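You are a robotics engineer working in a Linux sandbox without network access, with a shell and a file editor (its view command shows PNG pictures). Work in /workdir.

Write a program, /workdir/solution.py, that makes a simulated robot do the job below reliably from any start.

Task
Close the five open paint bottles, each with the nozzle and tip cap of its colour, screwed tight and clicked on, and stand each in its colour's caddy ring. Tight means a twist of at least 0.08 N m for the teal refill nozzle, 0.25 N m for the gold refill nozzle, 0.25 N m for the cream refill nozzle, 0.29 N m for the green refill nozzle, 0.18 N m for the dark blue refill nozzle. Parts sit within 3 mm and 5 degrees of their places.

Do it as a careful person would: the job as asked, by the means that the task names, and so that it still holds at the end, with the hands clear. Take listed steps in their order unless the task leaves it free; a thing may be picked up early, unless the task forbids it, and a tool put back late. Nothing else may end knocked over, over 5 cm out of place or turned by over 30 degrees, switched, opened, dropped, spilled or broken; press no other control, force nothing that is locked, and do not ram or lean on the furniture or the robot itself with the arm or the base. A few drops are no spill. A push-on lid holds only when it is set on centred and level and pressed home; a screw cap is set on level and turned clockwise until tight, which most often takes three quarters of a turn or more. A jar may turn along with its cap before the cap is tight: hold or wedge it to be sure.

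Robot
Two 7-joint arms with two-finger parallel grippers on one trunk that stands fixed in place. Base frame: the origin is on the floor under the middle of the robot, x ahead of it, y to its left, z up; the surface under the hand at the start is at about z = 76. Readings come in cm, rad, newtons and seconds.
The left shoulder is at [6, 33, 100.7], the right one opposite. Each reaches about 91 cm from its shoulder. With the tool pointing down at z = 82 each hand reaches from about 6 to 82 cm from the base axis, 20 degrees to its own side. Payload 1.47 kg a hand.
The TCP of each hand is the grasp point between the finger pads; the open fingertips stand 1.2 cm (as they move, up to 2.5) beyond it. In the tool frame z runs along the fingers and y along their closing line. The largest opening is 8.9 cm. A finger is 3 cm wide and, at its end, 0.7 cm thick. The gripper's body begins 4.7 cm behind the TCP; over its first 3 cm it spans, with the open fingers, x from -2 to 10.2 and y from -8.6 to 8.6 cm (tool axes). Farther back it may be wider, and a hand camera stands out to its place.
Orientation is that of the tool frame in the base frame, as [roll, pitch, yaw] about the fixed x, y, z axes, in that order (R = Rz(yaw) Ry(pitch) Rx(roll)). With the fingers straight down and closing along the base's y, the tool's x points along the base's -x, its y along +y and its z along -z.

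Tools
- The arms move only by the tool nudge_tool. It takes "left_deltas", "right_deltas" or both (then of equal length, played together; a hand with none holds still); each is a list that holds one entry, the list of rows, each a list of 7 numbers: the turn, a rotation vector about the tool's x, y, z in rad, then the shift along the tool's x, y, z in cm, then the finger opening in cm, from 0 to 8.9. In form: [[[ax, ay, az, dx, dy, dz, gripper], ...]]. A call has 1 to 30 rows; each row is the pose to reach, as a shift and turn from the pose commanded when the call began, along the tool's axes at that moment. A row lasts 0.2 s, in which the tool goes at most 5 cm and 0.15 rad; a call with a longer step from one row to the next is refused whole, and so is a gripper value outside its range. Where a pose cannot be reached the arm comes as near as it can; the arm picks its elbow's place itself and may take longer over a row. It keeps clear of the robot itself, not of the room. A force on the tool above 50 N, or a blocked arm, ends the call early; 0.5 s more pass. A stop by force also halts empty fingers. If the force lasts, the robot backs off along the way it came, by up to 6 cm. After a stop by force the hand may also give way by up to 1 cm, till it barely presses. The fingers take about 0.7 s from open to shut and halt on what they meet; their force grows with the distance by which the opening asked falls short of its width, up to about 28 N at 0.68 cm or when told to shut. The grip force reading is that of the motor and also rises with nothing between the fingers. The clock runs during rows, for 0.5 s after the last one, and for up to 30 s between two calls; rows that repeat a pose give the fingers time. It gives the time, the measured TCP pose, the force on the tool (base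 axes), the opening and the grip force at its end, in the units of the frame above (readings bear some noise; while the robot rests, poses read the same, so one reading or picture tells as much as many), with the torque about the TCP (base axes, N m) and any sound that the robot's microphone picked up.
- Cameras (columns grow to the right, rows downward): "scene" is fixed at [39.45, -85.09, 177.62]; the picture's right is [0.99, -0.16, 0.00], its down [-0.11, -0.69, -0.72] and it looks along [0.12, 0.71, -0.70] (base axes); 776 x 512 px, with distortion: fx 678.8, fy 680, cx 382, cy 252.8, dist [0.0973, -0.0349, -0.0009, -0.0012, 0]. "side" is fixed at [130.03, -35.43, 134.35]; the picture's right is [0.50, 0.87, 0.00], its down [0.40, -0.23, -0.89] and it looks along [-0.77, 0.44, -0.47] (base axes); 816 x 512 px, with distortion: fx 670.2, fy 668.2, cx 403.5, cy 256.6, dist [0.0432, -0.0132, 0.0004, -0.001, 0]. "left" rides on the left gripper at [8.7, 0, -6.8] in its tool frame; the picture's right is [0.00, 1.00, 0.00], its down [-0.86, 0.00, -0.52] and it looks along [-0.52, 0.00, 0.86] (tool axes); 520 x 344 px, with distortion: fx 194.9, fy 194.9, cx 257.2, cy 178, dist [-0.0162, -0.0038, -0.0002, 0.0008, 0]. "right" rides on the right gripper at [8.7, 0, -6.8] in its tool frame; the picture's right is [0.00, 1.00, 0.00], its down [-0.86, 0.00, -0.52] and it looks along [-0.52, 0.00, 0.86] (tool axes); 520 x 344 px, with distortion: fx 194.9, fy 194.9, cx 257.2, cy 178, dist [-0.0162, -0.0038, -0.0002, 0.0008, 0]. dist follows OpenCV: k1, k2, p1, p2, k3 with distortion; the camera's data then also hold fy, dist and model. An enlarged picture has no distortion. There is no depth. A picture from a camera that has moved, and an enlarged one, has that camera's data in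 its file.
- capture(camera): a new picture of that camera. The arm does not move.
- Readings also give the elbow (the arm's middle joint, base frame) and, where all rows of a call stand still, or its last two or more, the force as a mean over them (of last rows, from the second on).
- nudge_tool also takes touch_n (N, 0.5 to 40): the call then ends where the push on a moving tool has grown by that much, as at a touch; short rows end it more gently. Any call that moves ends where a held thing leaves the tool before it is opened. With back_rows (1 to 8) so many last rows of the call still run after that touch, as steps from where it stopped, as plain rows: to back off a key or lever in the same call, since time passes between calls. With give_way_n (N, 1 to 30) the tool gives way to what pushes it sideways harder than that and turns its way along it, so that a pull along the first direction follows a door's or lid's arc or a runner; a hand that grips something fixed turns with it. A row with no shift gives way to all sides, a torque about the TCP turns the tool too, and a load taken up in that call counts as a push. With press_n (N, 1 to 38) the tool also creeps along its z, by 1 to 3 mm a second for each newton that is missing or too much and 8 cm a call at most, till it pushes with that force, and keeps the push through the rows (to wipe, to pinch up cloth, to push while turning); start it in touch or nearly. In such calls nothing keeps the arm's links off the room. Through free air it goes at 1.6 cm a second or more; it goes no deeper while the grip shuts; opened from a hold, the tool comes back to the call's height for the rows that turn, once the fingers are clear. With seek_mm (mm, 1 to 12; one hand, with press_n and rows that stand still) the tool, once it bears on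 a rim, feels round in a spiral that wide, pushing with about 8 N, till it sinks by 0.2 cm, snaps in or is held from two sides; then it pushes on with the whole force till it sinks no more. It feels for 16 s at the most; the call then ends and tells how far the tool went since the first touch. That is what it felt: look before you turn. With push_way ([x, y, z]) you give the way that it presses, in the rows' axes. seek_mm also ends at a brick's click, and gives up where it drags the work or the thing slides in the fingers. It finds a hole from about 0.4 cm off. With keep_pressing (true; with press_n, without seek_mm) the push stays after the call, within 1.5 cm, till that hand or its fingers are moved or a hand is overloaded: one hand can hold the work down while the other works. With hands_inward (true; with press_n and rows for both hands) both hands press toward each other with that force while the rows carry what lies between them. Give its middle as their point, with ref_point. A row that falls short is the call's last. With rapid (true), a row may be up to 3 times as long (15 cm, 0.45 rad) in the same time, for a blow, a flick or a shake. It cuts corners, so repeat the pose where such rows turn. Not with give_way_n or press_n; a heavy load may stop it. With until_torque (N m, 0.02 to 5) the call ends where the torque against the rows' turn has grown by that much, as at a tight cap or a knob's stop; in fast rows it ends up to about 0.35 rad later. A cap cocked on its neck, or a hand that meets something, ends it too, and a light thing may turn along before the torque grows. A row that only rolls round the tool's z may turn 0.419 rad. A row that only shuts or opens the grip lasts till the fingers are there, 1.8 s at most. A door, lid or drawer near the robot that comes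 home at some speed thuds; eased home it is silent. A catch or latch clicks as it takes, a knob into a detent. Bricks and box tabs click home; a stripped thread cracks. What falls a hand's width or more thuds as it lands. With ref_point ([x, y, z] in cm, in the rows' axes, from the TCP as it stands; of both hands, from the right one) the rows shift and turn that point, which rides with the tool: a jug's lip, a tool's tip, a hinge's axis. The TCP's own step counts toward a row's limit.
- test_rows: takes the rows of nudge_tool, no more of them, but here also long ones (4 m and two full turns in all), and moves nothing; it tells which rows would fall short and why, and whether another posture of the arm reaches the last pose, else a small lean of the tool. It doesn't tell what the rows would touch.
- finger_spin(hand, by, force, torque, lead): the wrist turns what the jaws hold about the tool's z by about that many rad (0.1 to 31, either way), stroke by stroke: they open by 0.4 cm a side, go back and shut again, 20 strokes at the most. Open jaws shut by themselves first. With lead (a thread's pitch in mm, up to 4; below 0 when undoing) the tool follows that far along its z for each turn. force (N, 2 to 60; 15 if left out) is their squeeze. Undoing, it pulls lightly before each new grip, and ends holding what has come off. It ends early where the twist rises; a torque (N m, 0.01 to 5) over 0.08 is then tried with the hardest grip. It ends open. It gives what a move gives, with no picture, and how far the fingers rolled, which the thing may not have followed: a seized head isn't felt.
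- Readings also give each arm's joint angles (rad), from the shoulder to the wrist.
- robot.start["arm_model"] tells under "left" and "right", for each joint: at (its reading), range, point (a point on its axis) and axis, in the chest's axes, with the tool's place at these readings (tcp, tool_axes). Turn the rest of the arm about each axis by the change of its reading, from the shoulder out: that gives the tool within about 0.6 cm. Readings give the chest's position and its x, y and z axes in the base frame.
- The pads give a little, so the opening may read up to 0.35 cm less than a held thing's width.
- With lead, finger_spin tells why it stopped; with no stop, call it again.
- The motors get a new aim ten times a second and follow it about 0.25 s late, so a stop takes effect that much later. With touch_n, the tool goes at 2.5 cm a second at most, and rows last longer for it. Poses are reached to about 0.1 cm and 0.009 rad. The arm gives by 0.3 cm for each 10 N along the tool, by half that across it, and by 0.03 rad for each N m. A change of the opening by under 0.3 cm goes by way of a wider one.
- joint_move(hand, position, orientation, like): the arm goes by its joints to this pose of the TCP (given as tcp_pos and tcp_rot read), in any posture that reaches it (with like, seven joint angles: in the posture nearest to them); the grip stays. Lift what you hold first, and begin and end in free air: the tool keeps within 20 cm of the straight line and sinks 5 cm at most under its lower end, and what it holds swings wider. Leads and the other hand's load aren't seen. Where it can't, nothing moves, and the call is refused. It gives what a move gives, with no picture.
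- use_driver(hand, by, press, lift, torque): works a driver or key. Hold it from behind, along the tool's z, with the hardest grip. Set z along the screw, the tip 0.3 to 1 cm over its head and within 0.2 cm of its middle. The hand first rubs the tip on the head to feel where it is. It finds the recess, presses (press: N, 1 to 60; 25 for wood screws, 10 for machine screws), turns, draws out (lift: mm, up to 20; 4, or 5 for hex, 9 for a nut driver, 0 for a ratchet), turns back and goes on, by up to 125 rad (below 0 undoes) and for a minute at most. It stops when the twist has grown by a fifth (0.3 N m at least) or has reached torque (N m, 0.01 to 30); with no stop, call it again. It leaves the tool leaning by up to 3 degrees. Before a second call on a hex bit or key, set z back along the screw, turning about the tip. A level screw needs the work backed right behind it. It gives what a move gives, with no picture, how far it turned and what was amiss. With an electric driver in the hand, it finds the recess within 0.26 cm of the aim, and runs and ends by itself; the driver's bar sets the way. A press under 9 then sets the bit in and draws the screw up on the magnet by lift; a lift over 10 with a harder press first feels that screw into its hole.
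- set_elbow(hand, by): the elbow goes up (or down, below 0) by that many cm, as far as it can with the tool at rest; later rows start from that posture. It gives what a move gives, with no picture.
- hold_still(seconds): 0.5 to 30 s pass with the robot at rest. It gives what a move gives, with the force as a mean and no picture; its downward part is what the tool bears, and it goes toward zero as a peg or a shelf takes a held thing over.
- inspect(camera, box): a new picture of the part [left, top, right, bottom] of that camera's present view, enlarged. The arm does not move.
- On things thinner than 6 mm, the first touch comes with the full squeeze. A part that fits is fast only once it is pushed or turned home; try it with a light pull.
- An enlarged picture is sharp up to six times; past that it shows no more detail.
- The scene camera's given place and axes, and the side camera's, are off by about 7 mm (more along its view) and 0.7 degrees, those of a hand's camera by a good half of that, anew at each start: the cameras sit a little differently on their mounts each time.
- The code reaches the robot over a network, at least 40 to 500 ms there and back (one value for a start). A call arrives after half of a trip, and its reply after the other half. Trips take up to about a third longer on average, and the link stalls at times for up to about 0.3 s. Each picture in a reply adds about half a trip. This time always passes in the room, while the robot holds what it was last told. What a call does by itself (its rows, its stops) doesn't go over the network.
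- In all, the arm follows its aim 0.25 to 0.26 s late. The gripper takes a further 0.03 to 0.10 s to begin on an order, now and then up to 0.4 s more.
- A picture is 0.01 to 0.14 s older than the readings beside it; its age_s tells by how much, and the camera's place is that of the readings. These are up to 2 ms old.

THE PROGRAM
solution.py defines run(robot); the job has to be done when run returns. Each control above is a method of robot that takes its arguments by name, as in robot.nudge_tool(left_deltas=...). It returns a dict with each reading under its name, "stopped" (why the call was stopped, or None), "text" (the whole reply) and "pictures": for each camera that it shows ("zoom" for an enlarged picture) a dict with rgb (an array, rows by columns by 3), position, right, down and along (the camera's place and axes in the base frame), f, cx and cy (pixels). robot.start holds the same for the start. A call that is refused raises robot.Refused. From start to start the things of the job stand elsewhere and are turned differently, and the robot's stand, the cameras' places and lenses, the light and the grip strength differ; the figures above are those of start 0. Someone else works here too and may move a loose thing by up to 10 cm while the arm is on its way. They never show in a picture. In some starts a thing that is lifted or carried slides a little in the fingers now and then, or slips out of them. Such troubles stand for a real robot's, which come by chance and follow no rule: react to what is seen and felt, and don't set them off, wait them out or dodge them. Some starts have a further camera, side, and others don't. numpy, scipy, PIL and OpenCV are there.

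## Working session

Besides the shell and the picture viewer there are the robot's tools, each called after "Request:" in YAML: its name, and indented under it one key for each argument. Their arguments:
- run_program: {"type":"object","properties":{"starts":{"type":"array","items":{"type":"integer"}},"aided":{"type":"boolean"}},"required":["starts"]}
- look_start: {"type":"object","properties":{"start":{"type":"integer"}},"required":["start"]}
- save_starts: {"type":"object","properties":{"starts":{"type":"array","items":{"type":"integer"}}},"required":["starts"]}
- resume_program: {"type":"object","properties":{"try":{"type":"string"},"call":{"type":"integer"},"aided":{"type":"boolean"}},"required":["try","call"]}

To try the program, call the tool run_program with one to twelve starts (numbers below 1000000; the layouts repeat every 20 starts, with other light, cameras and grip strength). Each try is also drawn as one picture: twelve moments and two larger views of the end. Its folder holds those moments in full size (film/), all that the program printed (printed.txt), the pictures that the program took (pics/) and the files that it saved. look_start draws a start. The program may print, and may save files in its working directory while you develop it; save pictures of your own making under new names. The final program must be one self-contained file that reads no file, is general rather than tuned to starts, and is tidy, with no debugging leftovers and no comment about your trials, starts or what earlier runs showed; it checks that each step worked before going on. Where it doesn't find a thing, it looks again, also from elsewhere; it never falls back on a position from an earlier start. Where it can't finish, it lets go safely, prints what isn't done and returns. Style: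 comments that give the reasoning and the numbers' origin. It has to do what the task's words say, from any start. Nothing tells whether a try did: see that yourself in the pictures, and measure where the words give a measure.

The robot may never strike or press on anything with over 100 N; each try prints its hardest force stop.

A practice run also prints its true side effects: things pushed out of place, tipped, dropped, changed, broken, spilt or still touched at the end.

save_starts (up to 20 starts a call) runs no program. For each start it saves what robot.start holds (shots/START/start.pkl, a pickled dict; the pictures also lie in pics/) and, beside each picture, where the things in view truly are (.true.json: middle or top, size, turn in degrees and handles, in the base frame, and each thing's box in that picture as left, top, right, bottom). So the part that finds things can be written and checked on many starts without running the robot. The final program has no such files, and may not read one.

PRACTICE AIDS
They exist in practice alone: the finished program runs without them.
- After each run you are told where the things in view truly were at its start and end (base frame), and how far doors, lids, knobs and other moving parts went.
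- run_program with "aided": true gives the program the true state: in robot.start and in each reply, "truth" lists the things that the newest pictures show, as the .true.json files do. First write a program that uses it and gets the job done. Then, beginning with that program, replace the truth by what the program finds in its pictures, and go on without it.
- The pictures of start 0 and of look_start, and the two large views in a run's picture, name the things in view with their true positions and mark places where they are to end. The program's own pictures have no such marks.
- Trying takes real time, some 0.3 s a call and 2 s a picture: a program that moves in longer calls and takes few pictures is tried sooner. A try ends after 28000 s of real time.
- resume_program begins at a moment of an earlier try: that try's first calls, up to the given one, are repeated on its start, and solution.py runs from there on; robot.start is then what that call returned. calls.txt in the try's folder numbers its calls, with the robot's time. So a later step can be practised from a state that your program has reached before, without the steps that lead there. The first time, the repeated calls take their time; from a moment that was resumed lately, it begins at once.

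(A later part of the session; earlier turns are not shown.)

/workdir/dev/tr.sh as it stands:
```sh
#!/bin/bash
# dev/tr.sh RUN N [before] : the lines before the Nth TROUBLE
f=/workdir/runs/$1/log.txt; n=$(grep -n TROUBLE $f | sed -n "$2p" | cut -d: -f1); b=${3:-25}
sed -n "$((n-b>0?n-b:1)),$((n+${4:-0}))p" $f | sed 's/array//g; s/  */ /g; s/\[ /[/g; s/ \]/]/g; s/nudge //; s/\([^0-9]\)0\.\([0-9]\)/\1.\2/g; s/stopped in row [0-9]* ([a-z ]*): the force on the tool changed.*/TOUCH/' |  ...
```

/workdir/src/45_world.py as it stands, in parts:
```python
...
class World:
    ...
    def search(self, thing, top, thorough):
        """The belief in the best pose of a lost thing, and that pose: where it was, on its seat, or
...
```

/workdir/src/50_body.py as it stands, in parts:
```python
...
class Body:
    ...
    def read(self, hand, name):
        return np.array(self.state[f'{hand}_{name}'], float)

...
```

```bash
cd /workdir; cat > dev/tq.py <<'E'
import sys,re,glob
for d in sys.argv[1:]:
    L=open(d+'/log.txt').read().split('\n')
    print(d)
    for i,l in enumerate(L):
        if '> tighten' in l:
            a=l.split(); least,zero=float(a[3]),float(a[4]); T=[]
            for m in L[i+1:]:
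                r=re.search(r'2r \[\s*0\.\s+0\.\s+0\.05.* T (\S+) g (\S+)',m)
                if not r: break
                T.append(round(abs(float(r[1])-zero),2))
            # strokes before
            j=i
            while '> screw' not in L[j]: j-=1
            q=[(float(re.search(r'q7 (\S+)',L[k-1] if 'q7' in L[k-1] else L[k-2])[1]),float(re.search(r'q7 (\S+)',L[k])[1])) for k in range(j,i) if 'until_torque' in L[k]]
            print('  ',least,'turn %.1f'%sum(abs(a-b) for a,b in q),len(q),T)
E
python dev/tq.py runs/015_*
```

```text
runs/015_start301
   0.08 turn 9.1 2 [0.05, 0.05, 0.07, 0.08, 0.08, 0.33, 0.31]
   0.29 turn 8.4 2 [0.15, 0.21, 0.21, 0.28, 0.37, 0.33, 0.3, 0.37, 0.4, 0.38, 0.5, 0.49]
   0.18 turn 9.0 2 [0.22, 0.22, 0.25, 0.31, 0.32]
   0.25 turn 9.0 2 [0.18, 0.22, 0.31, 0.35, 0.38, 0.41]
   0.25 turn 8.9 2 [0.21, 0.25, 0.32, 0.4, 0.42]
runs/015_start302
   0.29 turn 8.9 2 [0.18, 0.24, 0.31, 0.38, 0.33, 0.31, 0.4, 0.49, 0.53]
   0.08 turn 8.7 2 [0.09, 0.07, 0.12, 0.12, 0.18, 0.18]
   0.25 turn 8.9 2 [0.19, 0.26, 0.32, 0.35, 0.39, 0.41]
   0.25 turn 8.4 2 [0.1, 0.25, 0.25, 0.25, 0.37, 0.37]
   0.18 turn 8.8 2 [0.19, 0.21, 0.24, 0.28, 0.29, 0.32]
runs/015_start303
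   0.29 turn 9.0 2 [0.21, 0.29, 0.31, 0.34, 0.43, 0.4, 0.37, 0.38, 0.36, 0.41, 0.46, 0.54]
   0.08 turn 8.8 2 [0.06, 0.08, 0.08, 0.08, 0.07, 0.27, 0.25]
   0.18 turn 9.0 2 [0.22, 0.24, 0.3, 0.33]
   0.25 turn 9.0 2 [0.17, 0.21, 0.25, 0.31, 0.33, 0.4, 0.41]
   0.25 turn 9.0 2 [0.17, 0.28, 0.28, 0.33, 0.35, 0.38, 0.4]
runs/015_start304
   0.18 turn 8.6 2 [0.22, 0.26, 0.23, 0.28, 0.34, 0.39]
   0.25 turn 8.9 2 [0.21, 0.22, 0.29, 0.37, 0.34, 0.43, 0.45]
   0.08 turn 9.0 2 [0.08, 0.13, 0.13, 0.17, 0.13, 0.35, 0.4]
   0.29 turn 8.8 2 [0.13, 0.28, 0.25, 0.3, 0.34, 0.28, 0.19, 0.33, 0.41, 0.49, 0.47]
   0.25 turn 8.9 2 [0.2, 0.24, 0.32, 0.33, 0.37, 0.42]
runs/015_start307
   0.29 turn 8.3 2 [0.13, 0.17, 0.2, 0.26, 0.32, 0.43, 0.38, 0.36, 0.38, 0.31, 0.29, 0.46, 0.49]
   0.08 turn 8.3 3 [0.08, 0.08, 0.13, 0.13, 0.13, 0.26, 0.48]
   0.25 turn 8.5 2 [0.19, 0.25, 0.27, 0.27, 0.34, 0.43, 0.46]
   0.25 turn 9.0 2 [0.22, 0.23, 0.29, 0.34, 0.44, 0.44]
   0.18 turn 9.0 2 [0.17, 0.23, 0.29, 0.31]
runs/015_start308
   0.08 turn 8.5 3 [0.13, 0.15, 0.16, 0.17, 0.32, 0.57]
   0.29 turn 9.0 2 [0.24, 0.23, 0.33, 0.41, 0.44, 0.43]
   0.18 turn 9.0 2 [0.16, 0.21, 0.22, 0.31, 0.34]
   0.25 turn 8.5 2 [0.13, 0.22, 0.24, 0.33, 0.35, 0.37, 0.38]
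   0.25 turn 9.0 2 [0.19, 0.23, 0.28, 0.31, 0.39, 0.39]
runs/015_start310
   0.29 turn 8.9 2 [0.31, 0.33, 0.36, 0.4, 0.49, 0.46]
   0.18 turn 8.9 2 [0.19, 0.23, 0.3, 0.34]
   0.08 turn 9.0 2 [0.1, 0.13, 0.16, 0.17, 0.16, 0.39, 0.4]
   0.25 turn 8.5 2 [0.18, 0.23, 0.22, 0.33, 0.36, 0.42, 0.5]
   0.25 turn 8.9 2 [0.22, 0.25, 0.26, 0.35, 0.36, 0.39, 0.43]
runs/015_start312
   0.08 turn 9.0 2 [0.02, 0.14, 0.08, 0.1, 0.11, 0.36, 0.34]
   0.18 turn 8.4 2 [0.11, 0.13, 0.15, 0.21, 0.24, 0.29, 0.31]
   0.29 turn 9.0 2 [0.28, 0.27, 0.35, 0.43, 0.49]
   0.25 turn 8.5 2 [0.17, 0.15, 0.25, 0.29, 0.39, 0.38]
   0.25 turn 8.6 2 [0.17, 0.25, 0.34, 0.35, 0.38, 0.48]
runs/015_start313
   0.29 turn 9.0 2 [0.2, 0.25, 0.32, 0.39, 0.42, 0.45]
   0.08 turn 9.1 2 [0.13, 0.15, 0.14, 0.16, 0.17, 0.44, 0.44]
   0.25 turn 9.0 2 [0.19, 0.26, 0.32, 0.34, 0.38, 0.44]
   0.25 turn 9.0 2 [0.2, 0.23, 0.29, 0.36, 0.38, 0.46]
   0.18 turn 9.0 2 [0.13, 0.17, 0.25, 0.26, 0.24, 0.3, 0.31]
runs/015_start316
   0.08 turn 8.4 3 [0.12, 0.12, 0.16, 0.17, 0.17, 0.51, 0.5]
   0.25 turn 9.0 2 [0.25, 0.3, 0.34, 0.37, 0.4]
   0.18 turn 9.0 2 [0.14, 0.11, 0.21, 0.19, 0.23, 0.26, 0.28, 0.28, 0.42, 0.51]
   0.25 turn 9.0 2 [0.21, 0.27, 0.34, 0.37, 0.4]
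   0.29 turn 8.4 2 [0.14, 0.2, 0.28, 0.3, 0.35, 0.42, 0.49]
   0.18 turn 0.0 1 [0.38, 0.42]
runs/015_start317
   0.08 turn 9.0 2 [0.11, 0.14, 0.13, 0.12, 0.17, 0.56, 0.65]
   0.18 turn 8.9 2 [0.19, 0.21, 0.23, 0.3, 0.36]
   0.25 turn 8.9 2 [0.22, 0.24, 0.29, 0.35, 0.39, 0.46]
   0.25 turn 8.4 2 [0.13, 0.21, 0.24, 0.29, 0.35, 0.42, 0.45]
   0.29 turn 8.3 2 [0.15, 0.23, 0.29, 0.38, 0.39, 0.43, 0.49]
runs/015_start318
   0.18 turn 9.0 2 [0.12, 0.14, 0.18, 0.28, 0.29, 0.28, 0.35, 0.38]
   0.25 turn 8.3 3 [0.24, 0.22, 0.31, 0.37, 0.25, 0.42, 0.46]
   0.08 turn 8.8 2 [0.06, 0.09, 0.09, 0.07, 0.13, 0.41, 0.57]
   0.25 turn 8.3 3 [0.13, 0.2, 0.26, 0.31, 0.32, 0.4, 0.43]
   0.29 turn 9.0 2 [0.21, 0.22, 0.33, 0.38, 0.46, 0.37, 0.41, 0.46, 0.56]
```

```bash
cd /workdir; W=230 dev/tr.sh 015_start316 2 50 3
```

```text
 #511 t896 r 1r [0. 0. 0. 0. 0. 0. 4.26] -> [45.74 8.43 91.17] F [-.3, .3, -.4] T -.01 g 4.25 q7 -.642 
 > back_out right (2198)
 #512 t898 r 7r [0. 0. 0. -0. 0. -4.5 4.26] {'touch_n': 8} -> [45.69 8.43 95.7] F [.2, .4, -.3] T -.01 g 4.25 q7 -.656 
 M53 dark blue nozzle moved [-0. .14 .09] turn .3 rate .42/1.0 .52/1.0 err [.02 .14 .09] tilt .3/0 age 0
 > park right (2204)
 #515 t901 r 5r [-0. 0. -0. -7.23 -6.82 -4.58 4.26] -> [38.84 1.1 100.2] F [-.4, -.7, -.1] T .03 g 4.25 q7 -.766 
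 #516 t906 r 22r [-.01 -.01 1.86 -45.45 -14.13 -12.66 4.26] -> [24.01 -44.2 112.41] F [.3, -.5, -1.1] T -.01 g 4.25 q7 -.063 
 # off commanded [-.03 .06 .25]
 > park left (2213)
 #517 t912 l 25r [.93 .74 1.61 .23 -1.3 -32.1 6.88] -> [23.81 44.06 111.94] F [-.6, -.3, .2] T -.02 g 6.91 q7 -.052 
 > screw dark blue bottle dark blue nozzle (2220)
 > clasp dark blue bottle (2220)
 #518 t913 r 1r [0. 0. 0. 0. 0. 0. 6.88] -> [24.01 -44.18 112.39] F [.0, -.8, -.2] T -.01 g 6.83 q7 -.063 
 #519 t915 joint r -> [46.94 -35.66 119.47] F [.4, .6, -.5] T -.03 g 6.83 q7 -.377 
 #520 t917 joint r -> [38.07 5.65 99.91] F [-.3, -.1, .1] T -.01 g 6.83 q7 -.696 
 #521 t919 r 6r [0. 0. 0. 10.97 -0. 4.44 6.88] -> [38.11 5.6 88.18] F [-.2, .7, .3] T -.03 g 6.83 q7 -.539 
 M54 dark blue bottle moved [.24 .12 -.03] turn .0 rate .18/.9 err [.26 .13 -.06] tilt .0/0 age 0
 #523 t920 r 2r [0. -0. -0. -.25 -.07 1.13 6.88] -> [39.18 6.02 87.98] F [-.6, .3, .3] T -.01 g 6.83 q7 -.569 
 #524 t924 r 13r [0. -0. -0. -0. -.02 7. 6.88] {'touch_n': 4} -> [45.29 8.37 85.39] F [.9, -.6, -.2] T -.03 g 6.83 q7 -.665 
 #525 t926 r 1r [0. 0. 0. 0. 0. 0. 0.] -> [45.29 8.38 85.42] F [-.9, .1, .3] T -.01 g 4.32 q7 -.665 
 grasp right cost 1.5 lean -68 dip 68 h 8.4
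 #526 t927 l 1r [0. 0. 0. 0. 0. 0. 4.26] -> [23.81 44.06 111.93] F [-.7, .0, -.3] T -.04 g 4.3 q7 -.052 
 #527 t931 l 17r [-0. 0. 1.35 10.42 40.02 14.78 4.26] -> [45.47 8.66 97.12] F [.2, -.3, .3] T .02 g 4.3 q7 -.504 
 #529 t934 l 9r [-0. -0. -2.95 -0. -0. -0. 4.26] -> [45.5 8.74 97.14] F [.7, -.2, .6] T .04 g 4.3 q7 2.452 
 M55 dark blue nozzle moved [.23 -.08 .04] turn 1.3 rate .31/1.0 .27/1.0 err [.15 .26 .02] tilt 1.5/1 age 0
 #531 t937 l 11r [-0. 0. 0. -.08 .21 5.95 4.26] {'touch_n': 4} -> [45.79 8.76 91.18] F [.0, .2, -.1] T .0 g 4.3 q7 2.464 
 #532 t939 l 1r [0. 0. 0. 0. 0. 0. 0.] -> [45.79 8.76 91.19] F [-.9, -.2, .1] T .02 g 2.51 q7 2.464 
 #533 t943 l 20r [0. 0. 4.76 0. 0. 0. 0.] {'press_n': 4, 'until_torque': .06} -> [45.72 8.6 90.94] F [-1.6, -.5, 4.8] T .03 g 2.51 q7 -2.293 
 # off commanded [-.04 -.17 -.24]
 #534 t945 l 1r [0. 0. 0. 0. 0. 0. 3.66] -> [45.69 8.58 90.93] F [-.3, .1, -.1] T .0 g 3.67 q7 -2.295 
 #535 t948 l 14r [-0. -0. -4.75 -0. -0. -0. 3.66] -> [45.83 8.72 90.78] F [1.0, -.4, .4] T -.01 g 3.67 q7 2.452 
 # off commanded [.12 .12 -.16]
 #536 t949 l 1r [0. 0. 0. 0. 0. 0. 0.] -> [45.8 8.7 90.78] F [-.7, -.4, 1.0] T -.02 g 2.48 q7 2.452 
 #537 t953 l 20r [0. 0. 4.75 0. 0. 0. 0.] {'press_n': 4, 'until_torque': .06} -> [45.78 8.57 90.58] F [-.4, .8, 1.2] T -.12 g 2.48 q7 -1.836 stopped in row 20 (left hand): the torque grew by the amount asked; the commanded pose is
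 # off commanded [.02 -.07 -.29]
 > tighten left .18 .04 (2308)
 #538 t954 l 2r [0. 0. .05 0. 0. 0. 0.] -> [45.78 8.57 90.58] F [-.6, -.9, -.9] T .18 g 2.48 q7 -1.873 
 #539 t955 l 2r [0. 0. .05 0. 0. 0. 0.] -> [45.73 8.59 90.58] F [1.8, -.6, .1] T .15 g 2.48 q7 -1.925 
 #540 t956 l 2r [0. 0. .05 0. 0. 0. 0.] -> [45.75 8.58 90.58] F [.6, -.9, .2] T .25 g 2.48 q7 -1.969 
 #541 t957 l 2r [0. 0. .05 0. 0. 0. 0.] -> [45.72 8.57 90.58] F [2.4, -1.2, .8] T .23 g 2.48 q7 -2.023 
 #542 t958 l 2r [0. 0. .05 0. 0. 0. 0.] -> [45.75 8.55 90.57] F [.9, -.1, 1.1] T .27 g 2.48 q7 -2.07 
 #543 t959 l 2r [0. 0. .05 0. 0. 0. 0.] -> [45.76 8.55 90.57] F [-.5, -.7, .5] T .3 g 2.48 q7 -2.117 
 #544 t960 l 2r [0. 0. .05 0. 0. 0. 0.] -> [45.76 8.55 90.57] F [.1, .1, .6] T .32 g 2.48 q7 -2.171 
 #545 t961 l 2r [0. 0. .05 0. 0. 0. 0.] -> [45.77 8.56 90.56] F [-.5, -.4, -.7] T .32 g 2.48 q7 -2.217 
 #546 t962 l 2r [0. 0. .05 0. 0. 0. 0.] -> [45.79 8.59 90.56] F [.6, -.3, .6] T .46 g 2.48 q7 -2.265 
 #547 t963 l 2r [0. 0. .05 0. 0. 0. 0.] -> [45.82 8.6 90.57] F [.0, -1.0, .1] T .55 g 2.48 q7 -2.311 
 #548 t964 l 1r [0. 0. 0. 0. 0. 0. 3.66] -> [45.79 8.58 90.56] F [.2, .5, -.4] T -.04 g 3.61 q7 -2.327 
 #549 t965 l 4r [0. 0. 0. .01 .01 -6. 3.66] -> [45.77 8.6 96.5] F [.3, -.2, .8] T .01 g 3.61 q7 -2.353 
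 #551 t967 l 7r [-0. -0. -2.2 -0. -0. -0. 3.66] -> [45.72 8.5 96.61] F [.9, -.8, .2] T -.01 g 3.61 q7 -.15 
 M56 dark blue nozzle moved [.07 -.06 .31] turn 1.2 rate .38/1.0 .32/1.0 err [.12 .1 .31] tilt .7/1 age 0
 TROUBLE the dark blue nozzle is not screwed home
> recover (2347)
 > rescue left (2347)
 > rescue left (2347)
```

```bash
cd /workdir; grep -h "heard" runs/015_*/log.txt | sed 's/.*heard/heard/' | cut -c1-40 | sort | uniq -c; grep -n "TROUBLE" runs/015_*/log.txt | cut -c1-150; W=170 dev/tr.sh 015_start318 1 8 0;  W=170 dev/tr.sh 015_start318 3 12 0; W=170 dev/tr.sh 015_start318 4 12 0
```

```text
     60 heard: snap
runs/015_start301/log.txt:724:   TROUBLE the cream nozzle slipped in the fingers
runs/015_start301/log.txt:813:   TROUBLE there is no way to carry the gold bottle on
runs/015_start301/log.txt:823:   TROUBLE there is no way to carry the gold bottle on
runs/015_start301/log.txt:825:   TROUBLE there is no way to carry the gold bottle on
runs/015_start301/log.txt:827:   TROUBLE there is no way to carry the gold bottle on
runs/015_start301/log.txt:829:   TROUBLE there is no way to carry the gold bottle on
runs/015_start301/log.txt:831:   TROUBLE there is no way to carry the gold bottle on
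runs/015_start301/log.txt:833:   TROUBLE there is no way to carry the gold bottle on
runs/015_start301/log.txt:835:   TROUBLE there is no way to carry the gold bottle on
runs/015_start301/log.txt:837:   TROUBLE there is no way to carry the gold bottle on
runs/015_start301/log.txt:839:   TROUBLE there is no way to carry the gold bottle on
runs/015_start301/log.txt:876:   TROUBLE there is no way to carry the cream nozzle on
runs/015_start301/log.txt:886:   TROUBLE there is no way to carry the cream nozzle on
runs/015_start301/log.txt:888:   TROUBLE there is no way to carry the cream nozzle on
runs/015_start301/log.txt:890:   TROUBLE there is no way to carry the cream nozzle on
runs/015_start301/log.txt:1230:  TROUBLE the cream nozzle does not sit right
runs/015_start302/log.txt:698:    TROUBLE there is no way to carry the gold nozzle on
runs/015_start302/log.txt:708:   TROUBLE there is no way to carry the gold nozzle on
runs/015_start302/log.txt:710:   TROUBLE there is no way to carry the gold nozzle on
runs/015_start302/log.txt:712:   TROUBLE there is no way to carry the gold nozzle on
runs/015_start302/log.txt:714:   TROUBLE there is no way to carry the gold nozzle on
runs/015_start302/log.txt:716:   TROUBLE there is no way to carry the gold nozzle on
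runs/015_start302/log.txt:718:   TROUBLE there is no way to carry the gold nozzle on
runs/015_start302/log.txt:720:   TROUBLE there is no way to carry the gold nozzle on
runs/015_start302/log.txt:722:   TROUBLE there is no way to carry the gold nozzle on
runs/015_start302/log.txt:724:   TROUBLE there is no way to carry the gold nozzle on
runs/015_start302/log.txt:726:   TROUBLE there is no way to carry the gold nozzle on
runs/015_start302/log.txt:728:   TROUBLE there is no way to carry the gold nozzle on
runs/015_start302/log.txt:730:   TROUBLE there is no way to carry the gold nozzle on
runs/015_start302/log.txt:732:   TROUBLE there is no way to carry the gold nozzle on
runs/015_start302/log.txt:734:   TROUBLE there is no way to carry the gold nozzle on
runs/015_start302/log.txt:736:   TROUBLE there is no way to carry the gold nozzle on
runs/015_start302/log.txt:738:   TROUBLE there is no way to carry the gold nozzle on
runs/015_start302/log.txt:740:   TROUBLE there is no way to carry the gold nozzle on
runs/015_start302/log.txt:742:   TROUBLE there is no way to carry the gold nozzle on
runs/015_start303/log.txt:254:    TROUBLE there is no way to carry the cream nozzle on
runs/015_start303/log.txt:264:     TROUBLE there is no way to carry the cream nozzle on
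runs/015_start303/log.txt:266:     TROUBLE there is no way to carry the cream nozzle on
runs/015_start303/log.txt:268:     TROUBLE there is no way to carry the cream nozzle on
runs/015_start303/log.txt:270:     TROUBLE there is no way to carry the cream nozzle on
runs/015_start303/log.txt:272:     TROUBLE there is no way to carry the cream nozzle on
runs/015_start303/log.txt:274:     TROUBLE there is no way to carry the cream nozzle on
runs/015_start303/log.txt:276:     TROUBLE there is no way to carry the cream nozzle on
runs/015_start303/log.txt:278:     TROUBLE there is no way to carry the cream nozzle on
runs/015_start303/log.txt:280:     TROUBLE there is no way to carry the cream nozzle on
runs/015_start303/log.txt:282:     TROUBLE there is no way to carry the cream nozzle on
runs/015_start303/log.txt:284:     TROUBLE there is no way to carry the cream nozzle on
runs/015_start303/log.txt:286:     TROUBLE there is no way to carry the cream nozzle on
runs/015_start303/log.txt:288:     TROUBLE there is no way to carry the cream nozzle on
runs/015_start303/log.txt:290:     TROUBLE there is no way to carry the cream nozzle on
runs/015_start303/log.txt:292:     TROUBLE there is no way to carry the cream nozzle on
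runs/015_start303/log.txt:294:     TROUBLE there is no way to carry the cream nozzle on
runs/015_start303/log.txt:296:     TROUBLE there is no way to carry the cream nozzle on
runs/015_start303/log.txt:298:     TROUBLE there is no way to carry the cream nozzle on
runs/015_start303/log.txt:464:    TROUBLE the fingers did not close on the teal cap
runs/015_start310/log.txt:368:    TROUBLE the dark blue cap is the other way round
runs/015_start310/log.txt:617:    TROUBLE the fingers met something on their way to the teal cap
runs/015_start312/log.txt:160:    TROUBLE the fingers did not close on the teal cap
runs/015_start312/log.txt:472:     TROUBLE the cream nozzle is not where it should be
runs/015_start316/log.txt:80:   TROUBLE the green nozzle slipped in the fingers
runs/015_start316/log.txt:700:  TROUBLE the dark blue nozzle is not screwed home
runs/015_start316/log.txt:1006:  TROUBLE the dark blue nozzle does not sit level
runs/015_start317/log.txt:80:   TROUBLE the green nozzle slipped in the fingers
runs/015_start318/log.txt:257:    TROUBLE the green nozzle is not where it should be
runs/015_start318/log.txt:785:   TROUBLE there is no way to carry the gold bottle on
runs/015_start318/log.txt:795:   TROUBLE there is no way to carry the gold bottle on
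runs/015_start318/log.txt:797:   TROUBLE there is no way to carry the gold bottle on
runs/015_start318/log.txt:799:   TROUBLE there is no way to carry the gold bottle on
runs/015_start318/log.txt:801:   TROUBLE there is no way to carry the gold bottle on
runs/015_start318/log.txt:803:   TROUBLE there is no way to carry the gold bottle on
runs/015_start318/log.txt:805:   TROUBLE there is no way to carry the gold bottle on
runs/015_start318/log.txt:807:   TROUBLE there is no way to carry the gold bottle on
runs/015_start318/log.txt:809:   TROUBLE there is no way to carry the gold bottle on
runs/015_start318/log.txt:811:   TROUBLE there is no way to carry the gold bottle on
runs/015_start318/log.txt:813:   TROUBLE there is no way to carry the gold bottle on
runs/015_start318/log.txt:815:   TROUBLE there is no way to carry the gold bottle on
runs/015_start318/log.txt:817:   TROUBLE there is no way to carry the gold bottle on
runs/015_start318/log.txt:819:   TROUBLE there is no way to carry the gold bottle on
runs/015_start318/log.txt:821:   TROUBLE there is no way to carry the gold bottle on
runs/015_start318/log.txt:823:   TROUBLE there is no way to carry the gold bottle on
runs/015_start318/log.txt:825:   TROUBLE there is no way to carry the gold bottle on
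runs/015_start318/log.txt:827:   TROUBLE there is no way to carry the gold bottle on
runs/015_start318/log.txt:829:   TROUBLE there is no way to carry the gold bottle on
runs/015_start318/log.txt:831:   TROUBLE there is no way to carry the gold bottle on
runs/015_start318/log.txt:833:   TROUBLE there is no way to carry the gold bottle on
runs/015_start318/log.txt:835:   TROUBLE there is no way to carry the gold bottle on
runs/015_start318/log.txt:837:   TROUBLE there is no way to carry the gold bottle on
runs/015_start318/log.txt:839:   TROUBLE there is no way to carry the gold bottle on
runs/015_start318/log.txt:841:   TROUBLE there is no way to carry the gold bottle on
runs/015_start318/log.txt:843:   TROUBLE there is no way to carry the gold bottle on
runs/015_start318/log.txt:845:   TROUBLE there is no way to carry the gold bottle on
runs/015_start318/log.txt:847:   TROUBLE there is no way to carry the gold bottle on
runs/015_start318/log.txt:849:   TROUBLE there is no way to carry the gold bottle on
runs/015_start318/log.txt:851:   TROUBLE there is no way to carry the gold bottle on
runs/015_start318/log.txt:853:   TROUBLE there is no way to carry the gold bottle on
runs/015_start318/log.txt:855:   TROUBLE there is no way to carry the gold bottle on
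runs/015_start318/log.txt:857:   TROUBLE there is no way to carry the gold bottle on
runs/015_start318/log.txt:859:   TROUBLE there is no way to carry the gold bottle on
runs/015_start318/log.txt:861:   TROUBLE there is no way to carry the gold bottle on
runs/015_start318/log.txt:863:   TROUBLE there is no way to carry the gold bottle on
runs/015_start318/log.txt:865:   TROUBLE there is no way to carry the gold bottle on
runs/015_start318/log.txt:867:   TROUBLE there is no way to carry the gold bottle on
runs/015_start318/log.txt:869:   TROUBLE there is no way to carry the gold bottle on
runs/015_start318/log.txt:871:   TROUBLE there is no way to carry the gold bottle on
runs/015_start318/log.txt:873:   TROUBLE there is no way to carry the gold bottle on
runs/015_start318/log.txt:875:   TROUBLE there is no way to carry the gold bottle on
runs/015_start318/log.txt:877:   TROUBLE there is no way to carry the gold bottle on
runs/015_start318/log.txt:879:   TROUBLE there is no way to carry the gold bottle on
runs/015_start318/log.txt:881:   TROUBLE there is no way to carry the gold bottle on
runs/015_start318/log.txt:883:   TROUBLE there is no way to carry the gold bottle on
runs/015_start318/log.txt:889:   TROUBLE there is no way to carry the gold bottle on
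runs/015_start318/log.txt:891:   TROUBLE there is no way to carry the gold bottle on
runs/015_start318/log.txt:893:   TROUBLE there is no way to carry the gold bottle on
runs/015_start318/log.txt:1379: TROUBLE the dark blue bottle is not where it should be
runs/015_start318/log.txt:1448: TROUBLE the dark blue bottle is not where it should be
> do green (1172)
 > fit_on green nozzle (1172)
 > take green nozzle (1173)
 > clasp green nozzle (1173)
 #210 t450 l 1r [0. 0. 0. 0. 0. 0. 4.26] -> [24.17 43.92 111.87] F [.6, -.8, -.3] T -.01 g 4.25 q7 -.12 
 #211 t455 l 16r [0. -0. 1.33 5.22 20.21 12.28 4.26] -> [35.19 26.13 99.64] F [-.2, -.4, .4] T .02 g 4.25 q7 -.812 
 #212 t459 l 16r [-0. -0. 1.33 20.89 -.19 12.25 4.26] -> [46.25 8.37 87.4] F [-.6, -.2, -.5] T .0 g 4.25 q7 -1.796 
 M18 green nozzle moved [0. 0. 0.] turn .0 rate .00/1.0 err [3.16 4.72 0.] tilt .0/0 age 0
 TROUBLE the green nozzle is not where it should be
 grasp left cost 1.8 lean -90 dip 0 h 4.1
 > carry left gold bottle 2.5 6.880000000000001 (2791)
 TROUBLE there is no way to carry the gold bottle on
> recover (2792)
 > rescue right (2792)
 > rescue right (2792)
 > park right (2792)
 > rescue left (2792)
 > back_out left (2792)
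 #592 t1321 l 7r [0. 0. 0. 0. -0. -4.5 0.] {'touch_n': 8} -> [64.04 55.81 86.33] F [-.7, .5, -.4] T -.02 g 4.25 q7 -1.993 
 M63 gold bottle moved [.05 -.01 -.08] turn 1.2 rate .16/.9 err [-.13 .27 .05] tilt 88.0/90 age 0
 > carry left gold bottle 4 6.05 (2800)
 TROUBLE there is no way to carry the gold bottle on
 TROUBLE there is no way to carry the gold bottle on
> recover (2792)
 > rescue right (2792)
 > rescue right (2792)
 > park right (2792)
 > rescue left (2792)
 > back_out left (2792)
 #592 t1321 l 7r [0. 0. 0. 0. -0. -4.5 0.] {'touch_n': 8} -> [64.04 55.81 86.33] F [-.7, .5, -.4] T -.02 g 4.25 q7 -1.993 
 M63 gold bottle moved [.05 -.01 -.08] turn 1.2 rate .16/.9 err [-.13 .27 .05] tilt 88.0/90 age 0
 > carry left gold bottle 4 6.05 (2800)
 TROUBLE there is no way to carry the gold bottle on
 > carry left gold bottle 4 6.05 (2800)
 TROUBLE there is no way to carry the gold bottle on
```

```bash
cd /workdir; f(){ sed -n "$2p" runs/$1/log.txt | grep -v "no way to carry\|> carry" | sed 's/array//g; s/  */ /g; s/\[ /[/g; s/ \]/]/g; s/nudge //; s/\([^0-9]\)0\.\([0-9]\)/\1.\2/g; s/stopped in row [0-9]* ([a-z ]*): the force on the tool changed.*/TOUCH/' | cut -c1-190; }; f 015_start318 760,935; echo ======; f 015_start302 675,775
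```

```text
 > back_out left (2739)
 #577 t1283 l 9r [0. 0. 0. -0. -0. -6. 6.88] {'touch_n': 8} -> [62.77 25.49 91.75] F [.2, .7, -.2] T .04 g 6.9 q7 1.532 
 M60 teal bottle moved [-.02 -.09 .15] turn .0 rate .56/1.0 .74/.9 err [-.13 .13 .09] tilt .0/0 age 0
 > park left (2748)
 #580 t1287 l 6r [-0. 0. -0. -.81 -9.21 -9.12 6.88] -> [52.83 26.67 99.95] F [.1, .3, -.3] T -.02 g 6.9 q7 1.436 
 #581 t1292 l 20r [.4 .42 1.49 14.74 -23.3 -22.47 6.88] -> [24.02 43.95 112.03] F [.8, .0, .4] T .0 g 6.9 q7 -.185 
 > park right (2757)
 #582 t1295 joint r -> [60.63 -37.98 112.05] F [-.2, -.3, .5] T -.03 g 2.93 q7 -.846 
 #583 t1298 joint r -> [24.04 -43.89 111.91] F [.7, -.4, .7] T .01 g 2.93 q7 -.173 
> do gold (2764)
 > shift gold bottle (2764)
 > take gold bottle (2765)
 > clasp gold bottle (2765)
 #584 t1304 l 22r [-.01 0. 1.87 41.63 .81 24.82 6.88] -> [64.19 55.53 87.15] F [.5, .1, .1] T .01 g 6.9 q7 -1.991 
 M61 gold bottle moved [-.15 .25 -.08] turn 1.1 rate .27/1.0 err [-.16 .63 -.12] tilt 91.3/90 age 0
 #586 t1306 l 2r [0. .02 -.01 -.24 .13 1.04 6.88] -> [63.98 55.86 86.03] F [.5, -.4, -.6] T .01 g 6.9 q7 -2.002 
 #587 t1310 l 13r [0. 0. 0. .03 -.01 6.98 6.88] {'touch_n': 4} -> [64.08 55.59 79.13] F [.8, .6, .4] T -.01 g 6.9 q7 -2.004 
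 #588 t1312 l 1r [0. 0. 0. 0. 0. 0. 0.] -> [64.06 55.6 79.11] F [.7, -.1, -.1] T .02 g 4.25 q7 -2.005 
 grasp left cost 1.8 lean -90 dip 0 h 4.1
 #589 t1314 l 5r [0. 0. 0. .03 0. -1.2 0.] -> [63.96 55.53 80.39] F [-.1, .5, -.2] T -.01 g 4.25 q7 -2.002 
 > back_out left (2785)
 #590 t1316 l 3r [0. 0. 0. 0. -0. -1.5 0.] {'touch_n': 8} -> [63.92 55.6 81.8] F [-.2, .0, -1.0] T .04 g 4.25 q7 -2.0 
 M62 gold bottle moved [.29 .05 -.08] turn 4.3 rate .16/.9 err [-.16 .31 -.05] tilt 87.0/90 age 0
 grasp left cost 1.8 lean -90 dip 0 h 4.1
> recover (2792)
 > rescue right (2792)
 > rescue right (2792)
 > park right (2792)
 > rescue left (2792)
 > back_out left (2792)
 #592 t1321 l 7r [0. 0. 0. 0. -0. -4.5 0.] {'touch_n': 8} -> [64.04 55.81 86.33] F [-.7, .5, -.4] T -.02 g 4.25 q7 -1.993 
 M63 gold bottle moved [.05 -.01 -.08] turn 1.2 rate .16/.9 err [-.13 .27 .05] tilt 88.0/90 age 0
 > rescue left (2856)
 > back_out left (2856)
 #594 t1358 l 16r [0. 0. 0. .02 -.01 -12. 0.] {'touch_n': 8} -> [64.03 55.84 98.39] F [.9, -.4, .2] T .02 g 4.25 q7 -1.976 
 M64 gold bottle moved [.01 .01 -.05] turn 1.1 rate .21/.9 err [-.16 .21 .04] tilt 89.0/90 age 0
 #596 t1362 l 5r [0. -0. -0. 3.69 9.35 .05 0.] -> [54.66 51.91 98.53] F [.4, -1.2, -.3] T .01 g 4.25 q7 -1.958 
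 # off commanded [-.08 -.23 .14]
 #597 t1365 l 11r [0. .02 0. 18.34 13.77 15.01 0.] -> [41.11 33.33 83.73] F [-.3, 1.0, -.1] T -.01 g 4.25 q7 -1.639 
 > set_down left gold bottle 6.05 (2917)
 M65 gold bottle moved [.07 -.01 -.11] turn 1.4 rate .20/1.0 err [-.12 .2 .18] tilt 91.2/91 age 0
 #599 t1368 l 10r [0. -.02 .01 -.18 .06 3.33 0.] {'touch_n': 4} -> [41.05 33.49 80.37] F [-.4, .0, -.3] T -.02 g 4.25 q7 -1.618 
 #600 t1371 l 17r [0. 0. 0. -.03 .01 2. 0.] {'touch_n': 2.5} -> [41.13 33.49 79.9] F [.3, .6, .5] T .04 g 4.25 q7 -1.62 TOUCH
 # off commanded [.02 .13 1.46]
 > let_go left 6.05 (2927)
 #601 t1372 l 1r [0. 0. 0. 0. 0. 0. 6.05] -> [41.12 33.48 79.89] F [.1, .1, -.4] T -.01 g 6.12 q7 -1.62 
 > back_out left (2929)
 #602 t1375 l 7r [0. 0. 0. -0. -0. -4.5 6.05] {'touch_n': 8} -> [41.2 33.47 84.36] F [-.6, .3, .6] T .0 g 6.12 q7 -1.62 
 M66 gold bottle moved [.13 .07 .08] turn .6 rate .22/1.0 err [-.17 .24 .02] tilt 89.4/90 age 0
 > back_out left (2934)
 #604 t1377 l 3r [0. 0. 0. -0. 0. -1.5 6.05] {'touch_n': 8} -> [41.16 33.5 85.87] F [.1, .5, -.1] T -.01 g 6.12 q7 -1.621 
 > park left (2936)
 #605 t1380 l 8r [0. -0. -0. .42 9.91 -14.11 6.05] -> [31.18 33.3 99.92] F [.0, .1, -.2] T .02 g 6.12 q7 -1.618 
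 #606 t1383 joint l -> [24.04 44.02 112.02] F [-.2, -.5, .3] T .0 g 6.12 q7 -.173 
> do gold (2942)
 > shift gold bottle (2942)
 > take gold bottle (2949)
 > clasp gold bottle (2949)
 #607 t1391 l 1r [0. 0. 0. 0. 0. 0. 6.88] -> [24.05 44.01 112.02] F [-.7, .6, .2] T -.01 g 6.88 q7 -.175 
 #608 t1397 l 25r [-.96 .71 1.67 5.55 6.89 12.01 6.88] -> [31.39 39.18 100.06] F [.0, -.4, .1] T .0 g 6.88 q7 -2.115 
 #609 t1400 l 8r [-0. 0. 0. -15.26 -9.75 6.44 6.88] -> [41.18 41.39 83.54] F [-.4, -.9, -1.0] T -.01 g 6.88 q7 -2.269 
 M67 gold bottle moved [.03 -.01 .05] turn 2.4 rate .52/1.0 err [-.15 .23 .07] tilt 91.8/90 age 0
 #611 t1402 l 2r [0. .04 -0. -.17 -.11 1.1 6.88] -> [41.12 40.55 82.86] F [.0, -.1, -1.0] T .03 g 6.88 q7 -2.274 
 #612 t1406 l 13r [0. -0. -0. 0. -.03 7. 6.88] {'touch_n': 4} -> [41.28 34.69 79.63] F [.2, 1.2, .5] T -.01 g 6.88 q7 -2.281 TOUCH
 # off commanded [-.02 .32 .07]
 #613 t1408 l 1r [0. 0. 0. 0. 0. 0. 0.] -> [41.26 34.69 79.76] F [.0, .4, -.3] T -.02 g 4.35 q7 -2.279 
 grasp left cost 1.8 lean -30 dip 59 h 5.4
 #614 t1410 l 5r [0. 0. 0. 1.06 -0. -.57 0.] -> [41.37 34.65 80.92] F [.3, .7, -.3] T -.03 g 4.35 q7 -2.265 
 > back_out left (2981)
 #615 t1412 l 5r [0. 0. 0. 0. 0. -3. 0.] {'touch_n': 8} -> [41.28 37.19 82.4] F [-.5, .6, -.2] T .01 g 4.35 q7 -2.255 
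 M68 gold bottle moved [-.12 .1 .3] turn .9 rate .49/.5 err [-.26 .06 -.16] tilt 92.6/90 age 0
 grasp left cost 1.8 lean -30 dip 59 h 5.4
 #617 t1416 l 6r [0. -0. -0. 5.58 9.92 -1.56 0.] -> [31.46 35.88 87.83] F [-.2, .2, -.4] T .03 g 4.35 q7 -2.393 
 #618 t1421 l 23r [-.32 -1.45 1.13 13.32 -11.46 24.84 0.] -> [43.17 7.9 87.99] F [.2, -.5, -.3] T .04 g 4.35 q7 -1.258 
 #619 t1424 l 5r [0. -0. 0. -2.29 -9.01 4.62 0.] -> [51.47 2.26 85.31] F [.0, .6, -.4] T .03 g 4.35 q7 -1.197 
 > set_down left gold bottle 6.880000000000001 (3005)
======
 > park left (2208)
 #504 t958 l 10r [-0. -0. -0. -5.57 -.06 -22.45 6.88] -> [50.78 10.71 113.98] F [-.1, -.3, .4] T .0 g 6.83 q7 -2.742 
 #505 t960 joint l -> [43.95 33.48 103.48] F [.7, -.7, .4] T .03 g 6.83 q7 -1.45 
 #506 t962 joint l -> [24.01 43.97 113.98] F [.1, -.3, .3] T .01 g 6.83 q7 -.178 
 #507 t963 l 2r [0. 0. 0. 0. 0. 2. 6.88] -> [24.05 44.04 111.94] F [-.8, -.3, -.1] T .01 g 6.83 q7 -.176 
 > fit_on gold nozzle (2220)
 > shift gold nozzle (2220)
 > take gold nozzle (2220)
 > clasp gold nozzle (2220)
 #508 t965 r 1r [0. 0. 0. 0. 0. 0. 4.26] -> [23.99 -44.15 112.] F [-.6, -.6, .5] T -.01 g 4.3 q7 -.141 
 #509 t969 joint r -> [69.75 -16.97 94.04] F [.0, .1, .1] T .02 g 4.3 q7 -2.702 
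 #510 t970 r 4r [0. 0. 0. 3.07 -0. 6.99 4.26] -> [69.62 -16.96 86.27] F [-.2, -.7, -.4] T .0 g 4.3 q7 -2.594 
 M60 gold nozzle moved [-.08 .08 -.02] turn .3 rate .43/1.0 err [.06 .17 -.04] tilt 111.3/111 age 0
 #512 t971 r 2r [-0. -0. -0. .13 -.05 .94 4.26] -> [69.97 -16.97 85.39] F [.2, .0, .3] T -.01 g 4.3 q7 -2.585 
 #513 t975 r 13r [0. -0. -0. -0. 0. 6.99 4.26] {'touch_n': 4} -> [72.69 -16.36 79.02] F [-.6, -.6, .5] T .02 g 4.3 q7 -2.539 
 #514 t976 r 1r [0. 0. 0. 0. 0. 0. 0.] -> [72.7 -16.37 79.01] F [-.1, .1, .6] T -.01 g 2.49 q7 -2.541 
 grasp right cost 3.6 lean -135 dip 24 h -1.5
 #515 t978 r 5r [0. 0. 0. -.48 0. -1.1 0.] -> [72.72 -16.38 80.25] F [.1, -.3, .1] T .0 g 2.49 q7 -2.555 
 > back_out right (2237)
 #516 t984 r 17r [0. 0. 0. 10.31 .04 -6.14 0.] {'touch_n': 8} -> [61.09 -18.78 81.68] F [-.7, .9, .0] T .01 g 2.49 q7 -2.419 
 M61 gold nozzle moved [-.1 0. .05] turn .8 rate .80/.8 err [.15 .19 -.1] tilt 112.0/111 age 0
 grasp right cost 3.6 lean -135 dip 24 h -1.5
> recover (2248)
 > rescue left (2248)
 > rescue left (2248)
 > park left (2248)
 > rescue right (2248)
 > back_out right (2248)
 #518 t985 r 3r [0. 0. 0. 0. 0. -1.5 0.] {'touch_n': 8} -> [60.45 -18.94 83.03] F [-.3, -1.2, .4] T -.01 g 2.49 q7 -2.461 
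 M62 gold nozzle moved [.05 0. -.1] turn .2 rate .75/.8 err [.18 .12 -.07] tilt 111.8/111 age 0
 #520 t987 r 3r [-0. -.01 0. 1.93 -.29 -2.4 0.] -> [57.85 -19.8 84.46] F [-.3, .0, -.4] T .01 g 2.49 q7 -2.506 
 > set_down right gold nozzle 4.29 (2255)
 M63 gold nozzle moved [-.05 0. .1] turn .2 rate .64/.8 err [.18 .16 -.15] tilt 111.0/110 age 0
 #522 t990 r 11r [-0. -0. 0. 1.67 .03 3.47 0.] {'touch_n': 4} -> [57.76 -19.77 80.64] F [.1, .4, .4] T -.01 g 2.49 q7 -2.311 
 #523 t993 r 17r [0. 0. 0. .84 -0. 1.82 0.] {'touch_n': 2.5} -> [57.77 -19.77 79.72] F [-.4, -.3, .6] T -.02 g 2.49 q7 -2.264 TOUCH
 # off commanded [.01 -.01 1.09]
 > let_go right 4.29 (2265)
 #524 t994 r 1r [0. 0. 0. 0. 0. 0. 4.29] -> [57.77 -19.77 79.72] F [.4, .8, -.3] T -.03 g 4.28 q7 -2.264 
 > back_out right (2267)
 #525 t996 r 5r [0. 0. 0. 0. 0. -3. 4.29] {'touch_n': 8} -> [56.52 -19.99 82.45] F [.1, .2, .8] T -.02 g 4.28 q7 -2.402 
 M64 gold nozzle moved [-.11 -.04 -.05] turn 3.0 rate .59/1.0 err [.09 .05 -.03] tilt 110.8/111 age 0
 > rescue right (2270)
 > back_out right (2270)
 #527 t997 r 3r [0. 0. 0. -0. 0. -1.5 4.29] {'touch_n': 8} -> [55.91 -20.16 83.77] F [-.6, .7, .2] T .0 g 4.28 q7 -2.484 
 > park right (2272)
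 #528 t1002 r 21r [.2 .15 1.82 10.58 -8.38 -20.44 4.29] -> [39.94 -32.14 97.96] F [.3, .2, .1] T -.03 g 4.28 q7 -2.061 
 #529 t1007 r 21r [.1 -.23 1.82 -11.81 -12.13 -17.7 4.29] -> [23.85 -44.1 112.03] F [-.1, .5, .1] T -.04 g 4.28 q7 -.859 
 #530 t1009 joint r -> [23.99 -43.96 112.] F [-.2, -.2, .0] T -.01 g 4.28 q7 -.176 
> do gold (2288)
 > fit_on gold nozzle (2289)
 > take gold nozzle (2290)
 > clasp gold nozzle (2290)
 #531 t1011 r 1r [0. 0. 0. 0. 0. 0. 4.26] -> [23.99 -43.96 111.99] F [.2, .2, .4] T .01 g 4.28 q7 -.178 
 #532 t1016 r 20r [-.04 -.19 -.45 28.92 -35.2 24.46 4.26] -> [62.04 -18.92 87.5] F [1.4, .5, -.3] T -.05 g 4.28 q7 .213 
 M65 gold nozzle moved [-.1 .11 -.04] turn 2.1 rate .66/1.0 err [-0. .16 -.07] tilt 110.2/111 age 0
 #534 t1017 r 2r [.01 .01 -.04 -.18 .11 .99 4.26] -> [61.69 -19.1 86.55] F [.1, -.3, -.6] T -.02 g 4.28 q7 .178 
 #535 t1021 r 13r [-0. 0. -0. 0. -.01 6.99 4.26] {'touch_n': 4} -> [60.45 -19.16 79.7] F [-.5, .1, -.1] T .0 g 4.28 q7 .209 
 #536 t1022 r 1r [0. 0. 0. 0. 0. 0. 0.] -> [60.5 -19.22 79.69] F [.2, .3, .3] T .0 g 2.47 q7 .208 
 grasp right cost 3.2 lean 100 dip 11 h 1.0
 #537 t1024 r 5r [0. 0. 0. -.21 -.02 -1.18 0.] -> [60.47 -19.21 80.95] F [-.2, -.3, -.4] T -.04 g 2.47 q7 .204 
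 > back_out right (2312)
 #538 t1026 r 3r [0. 0. 0. 0. 0. -1.5 0.] {'touch_n': 8} -> [60.75 -19.12 82.39] F [.3, -.4, 1.2] T -.01 g 2.47 q7 .199 
```

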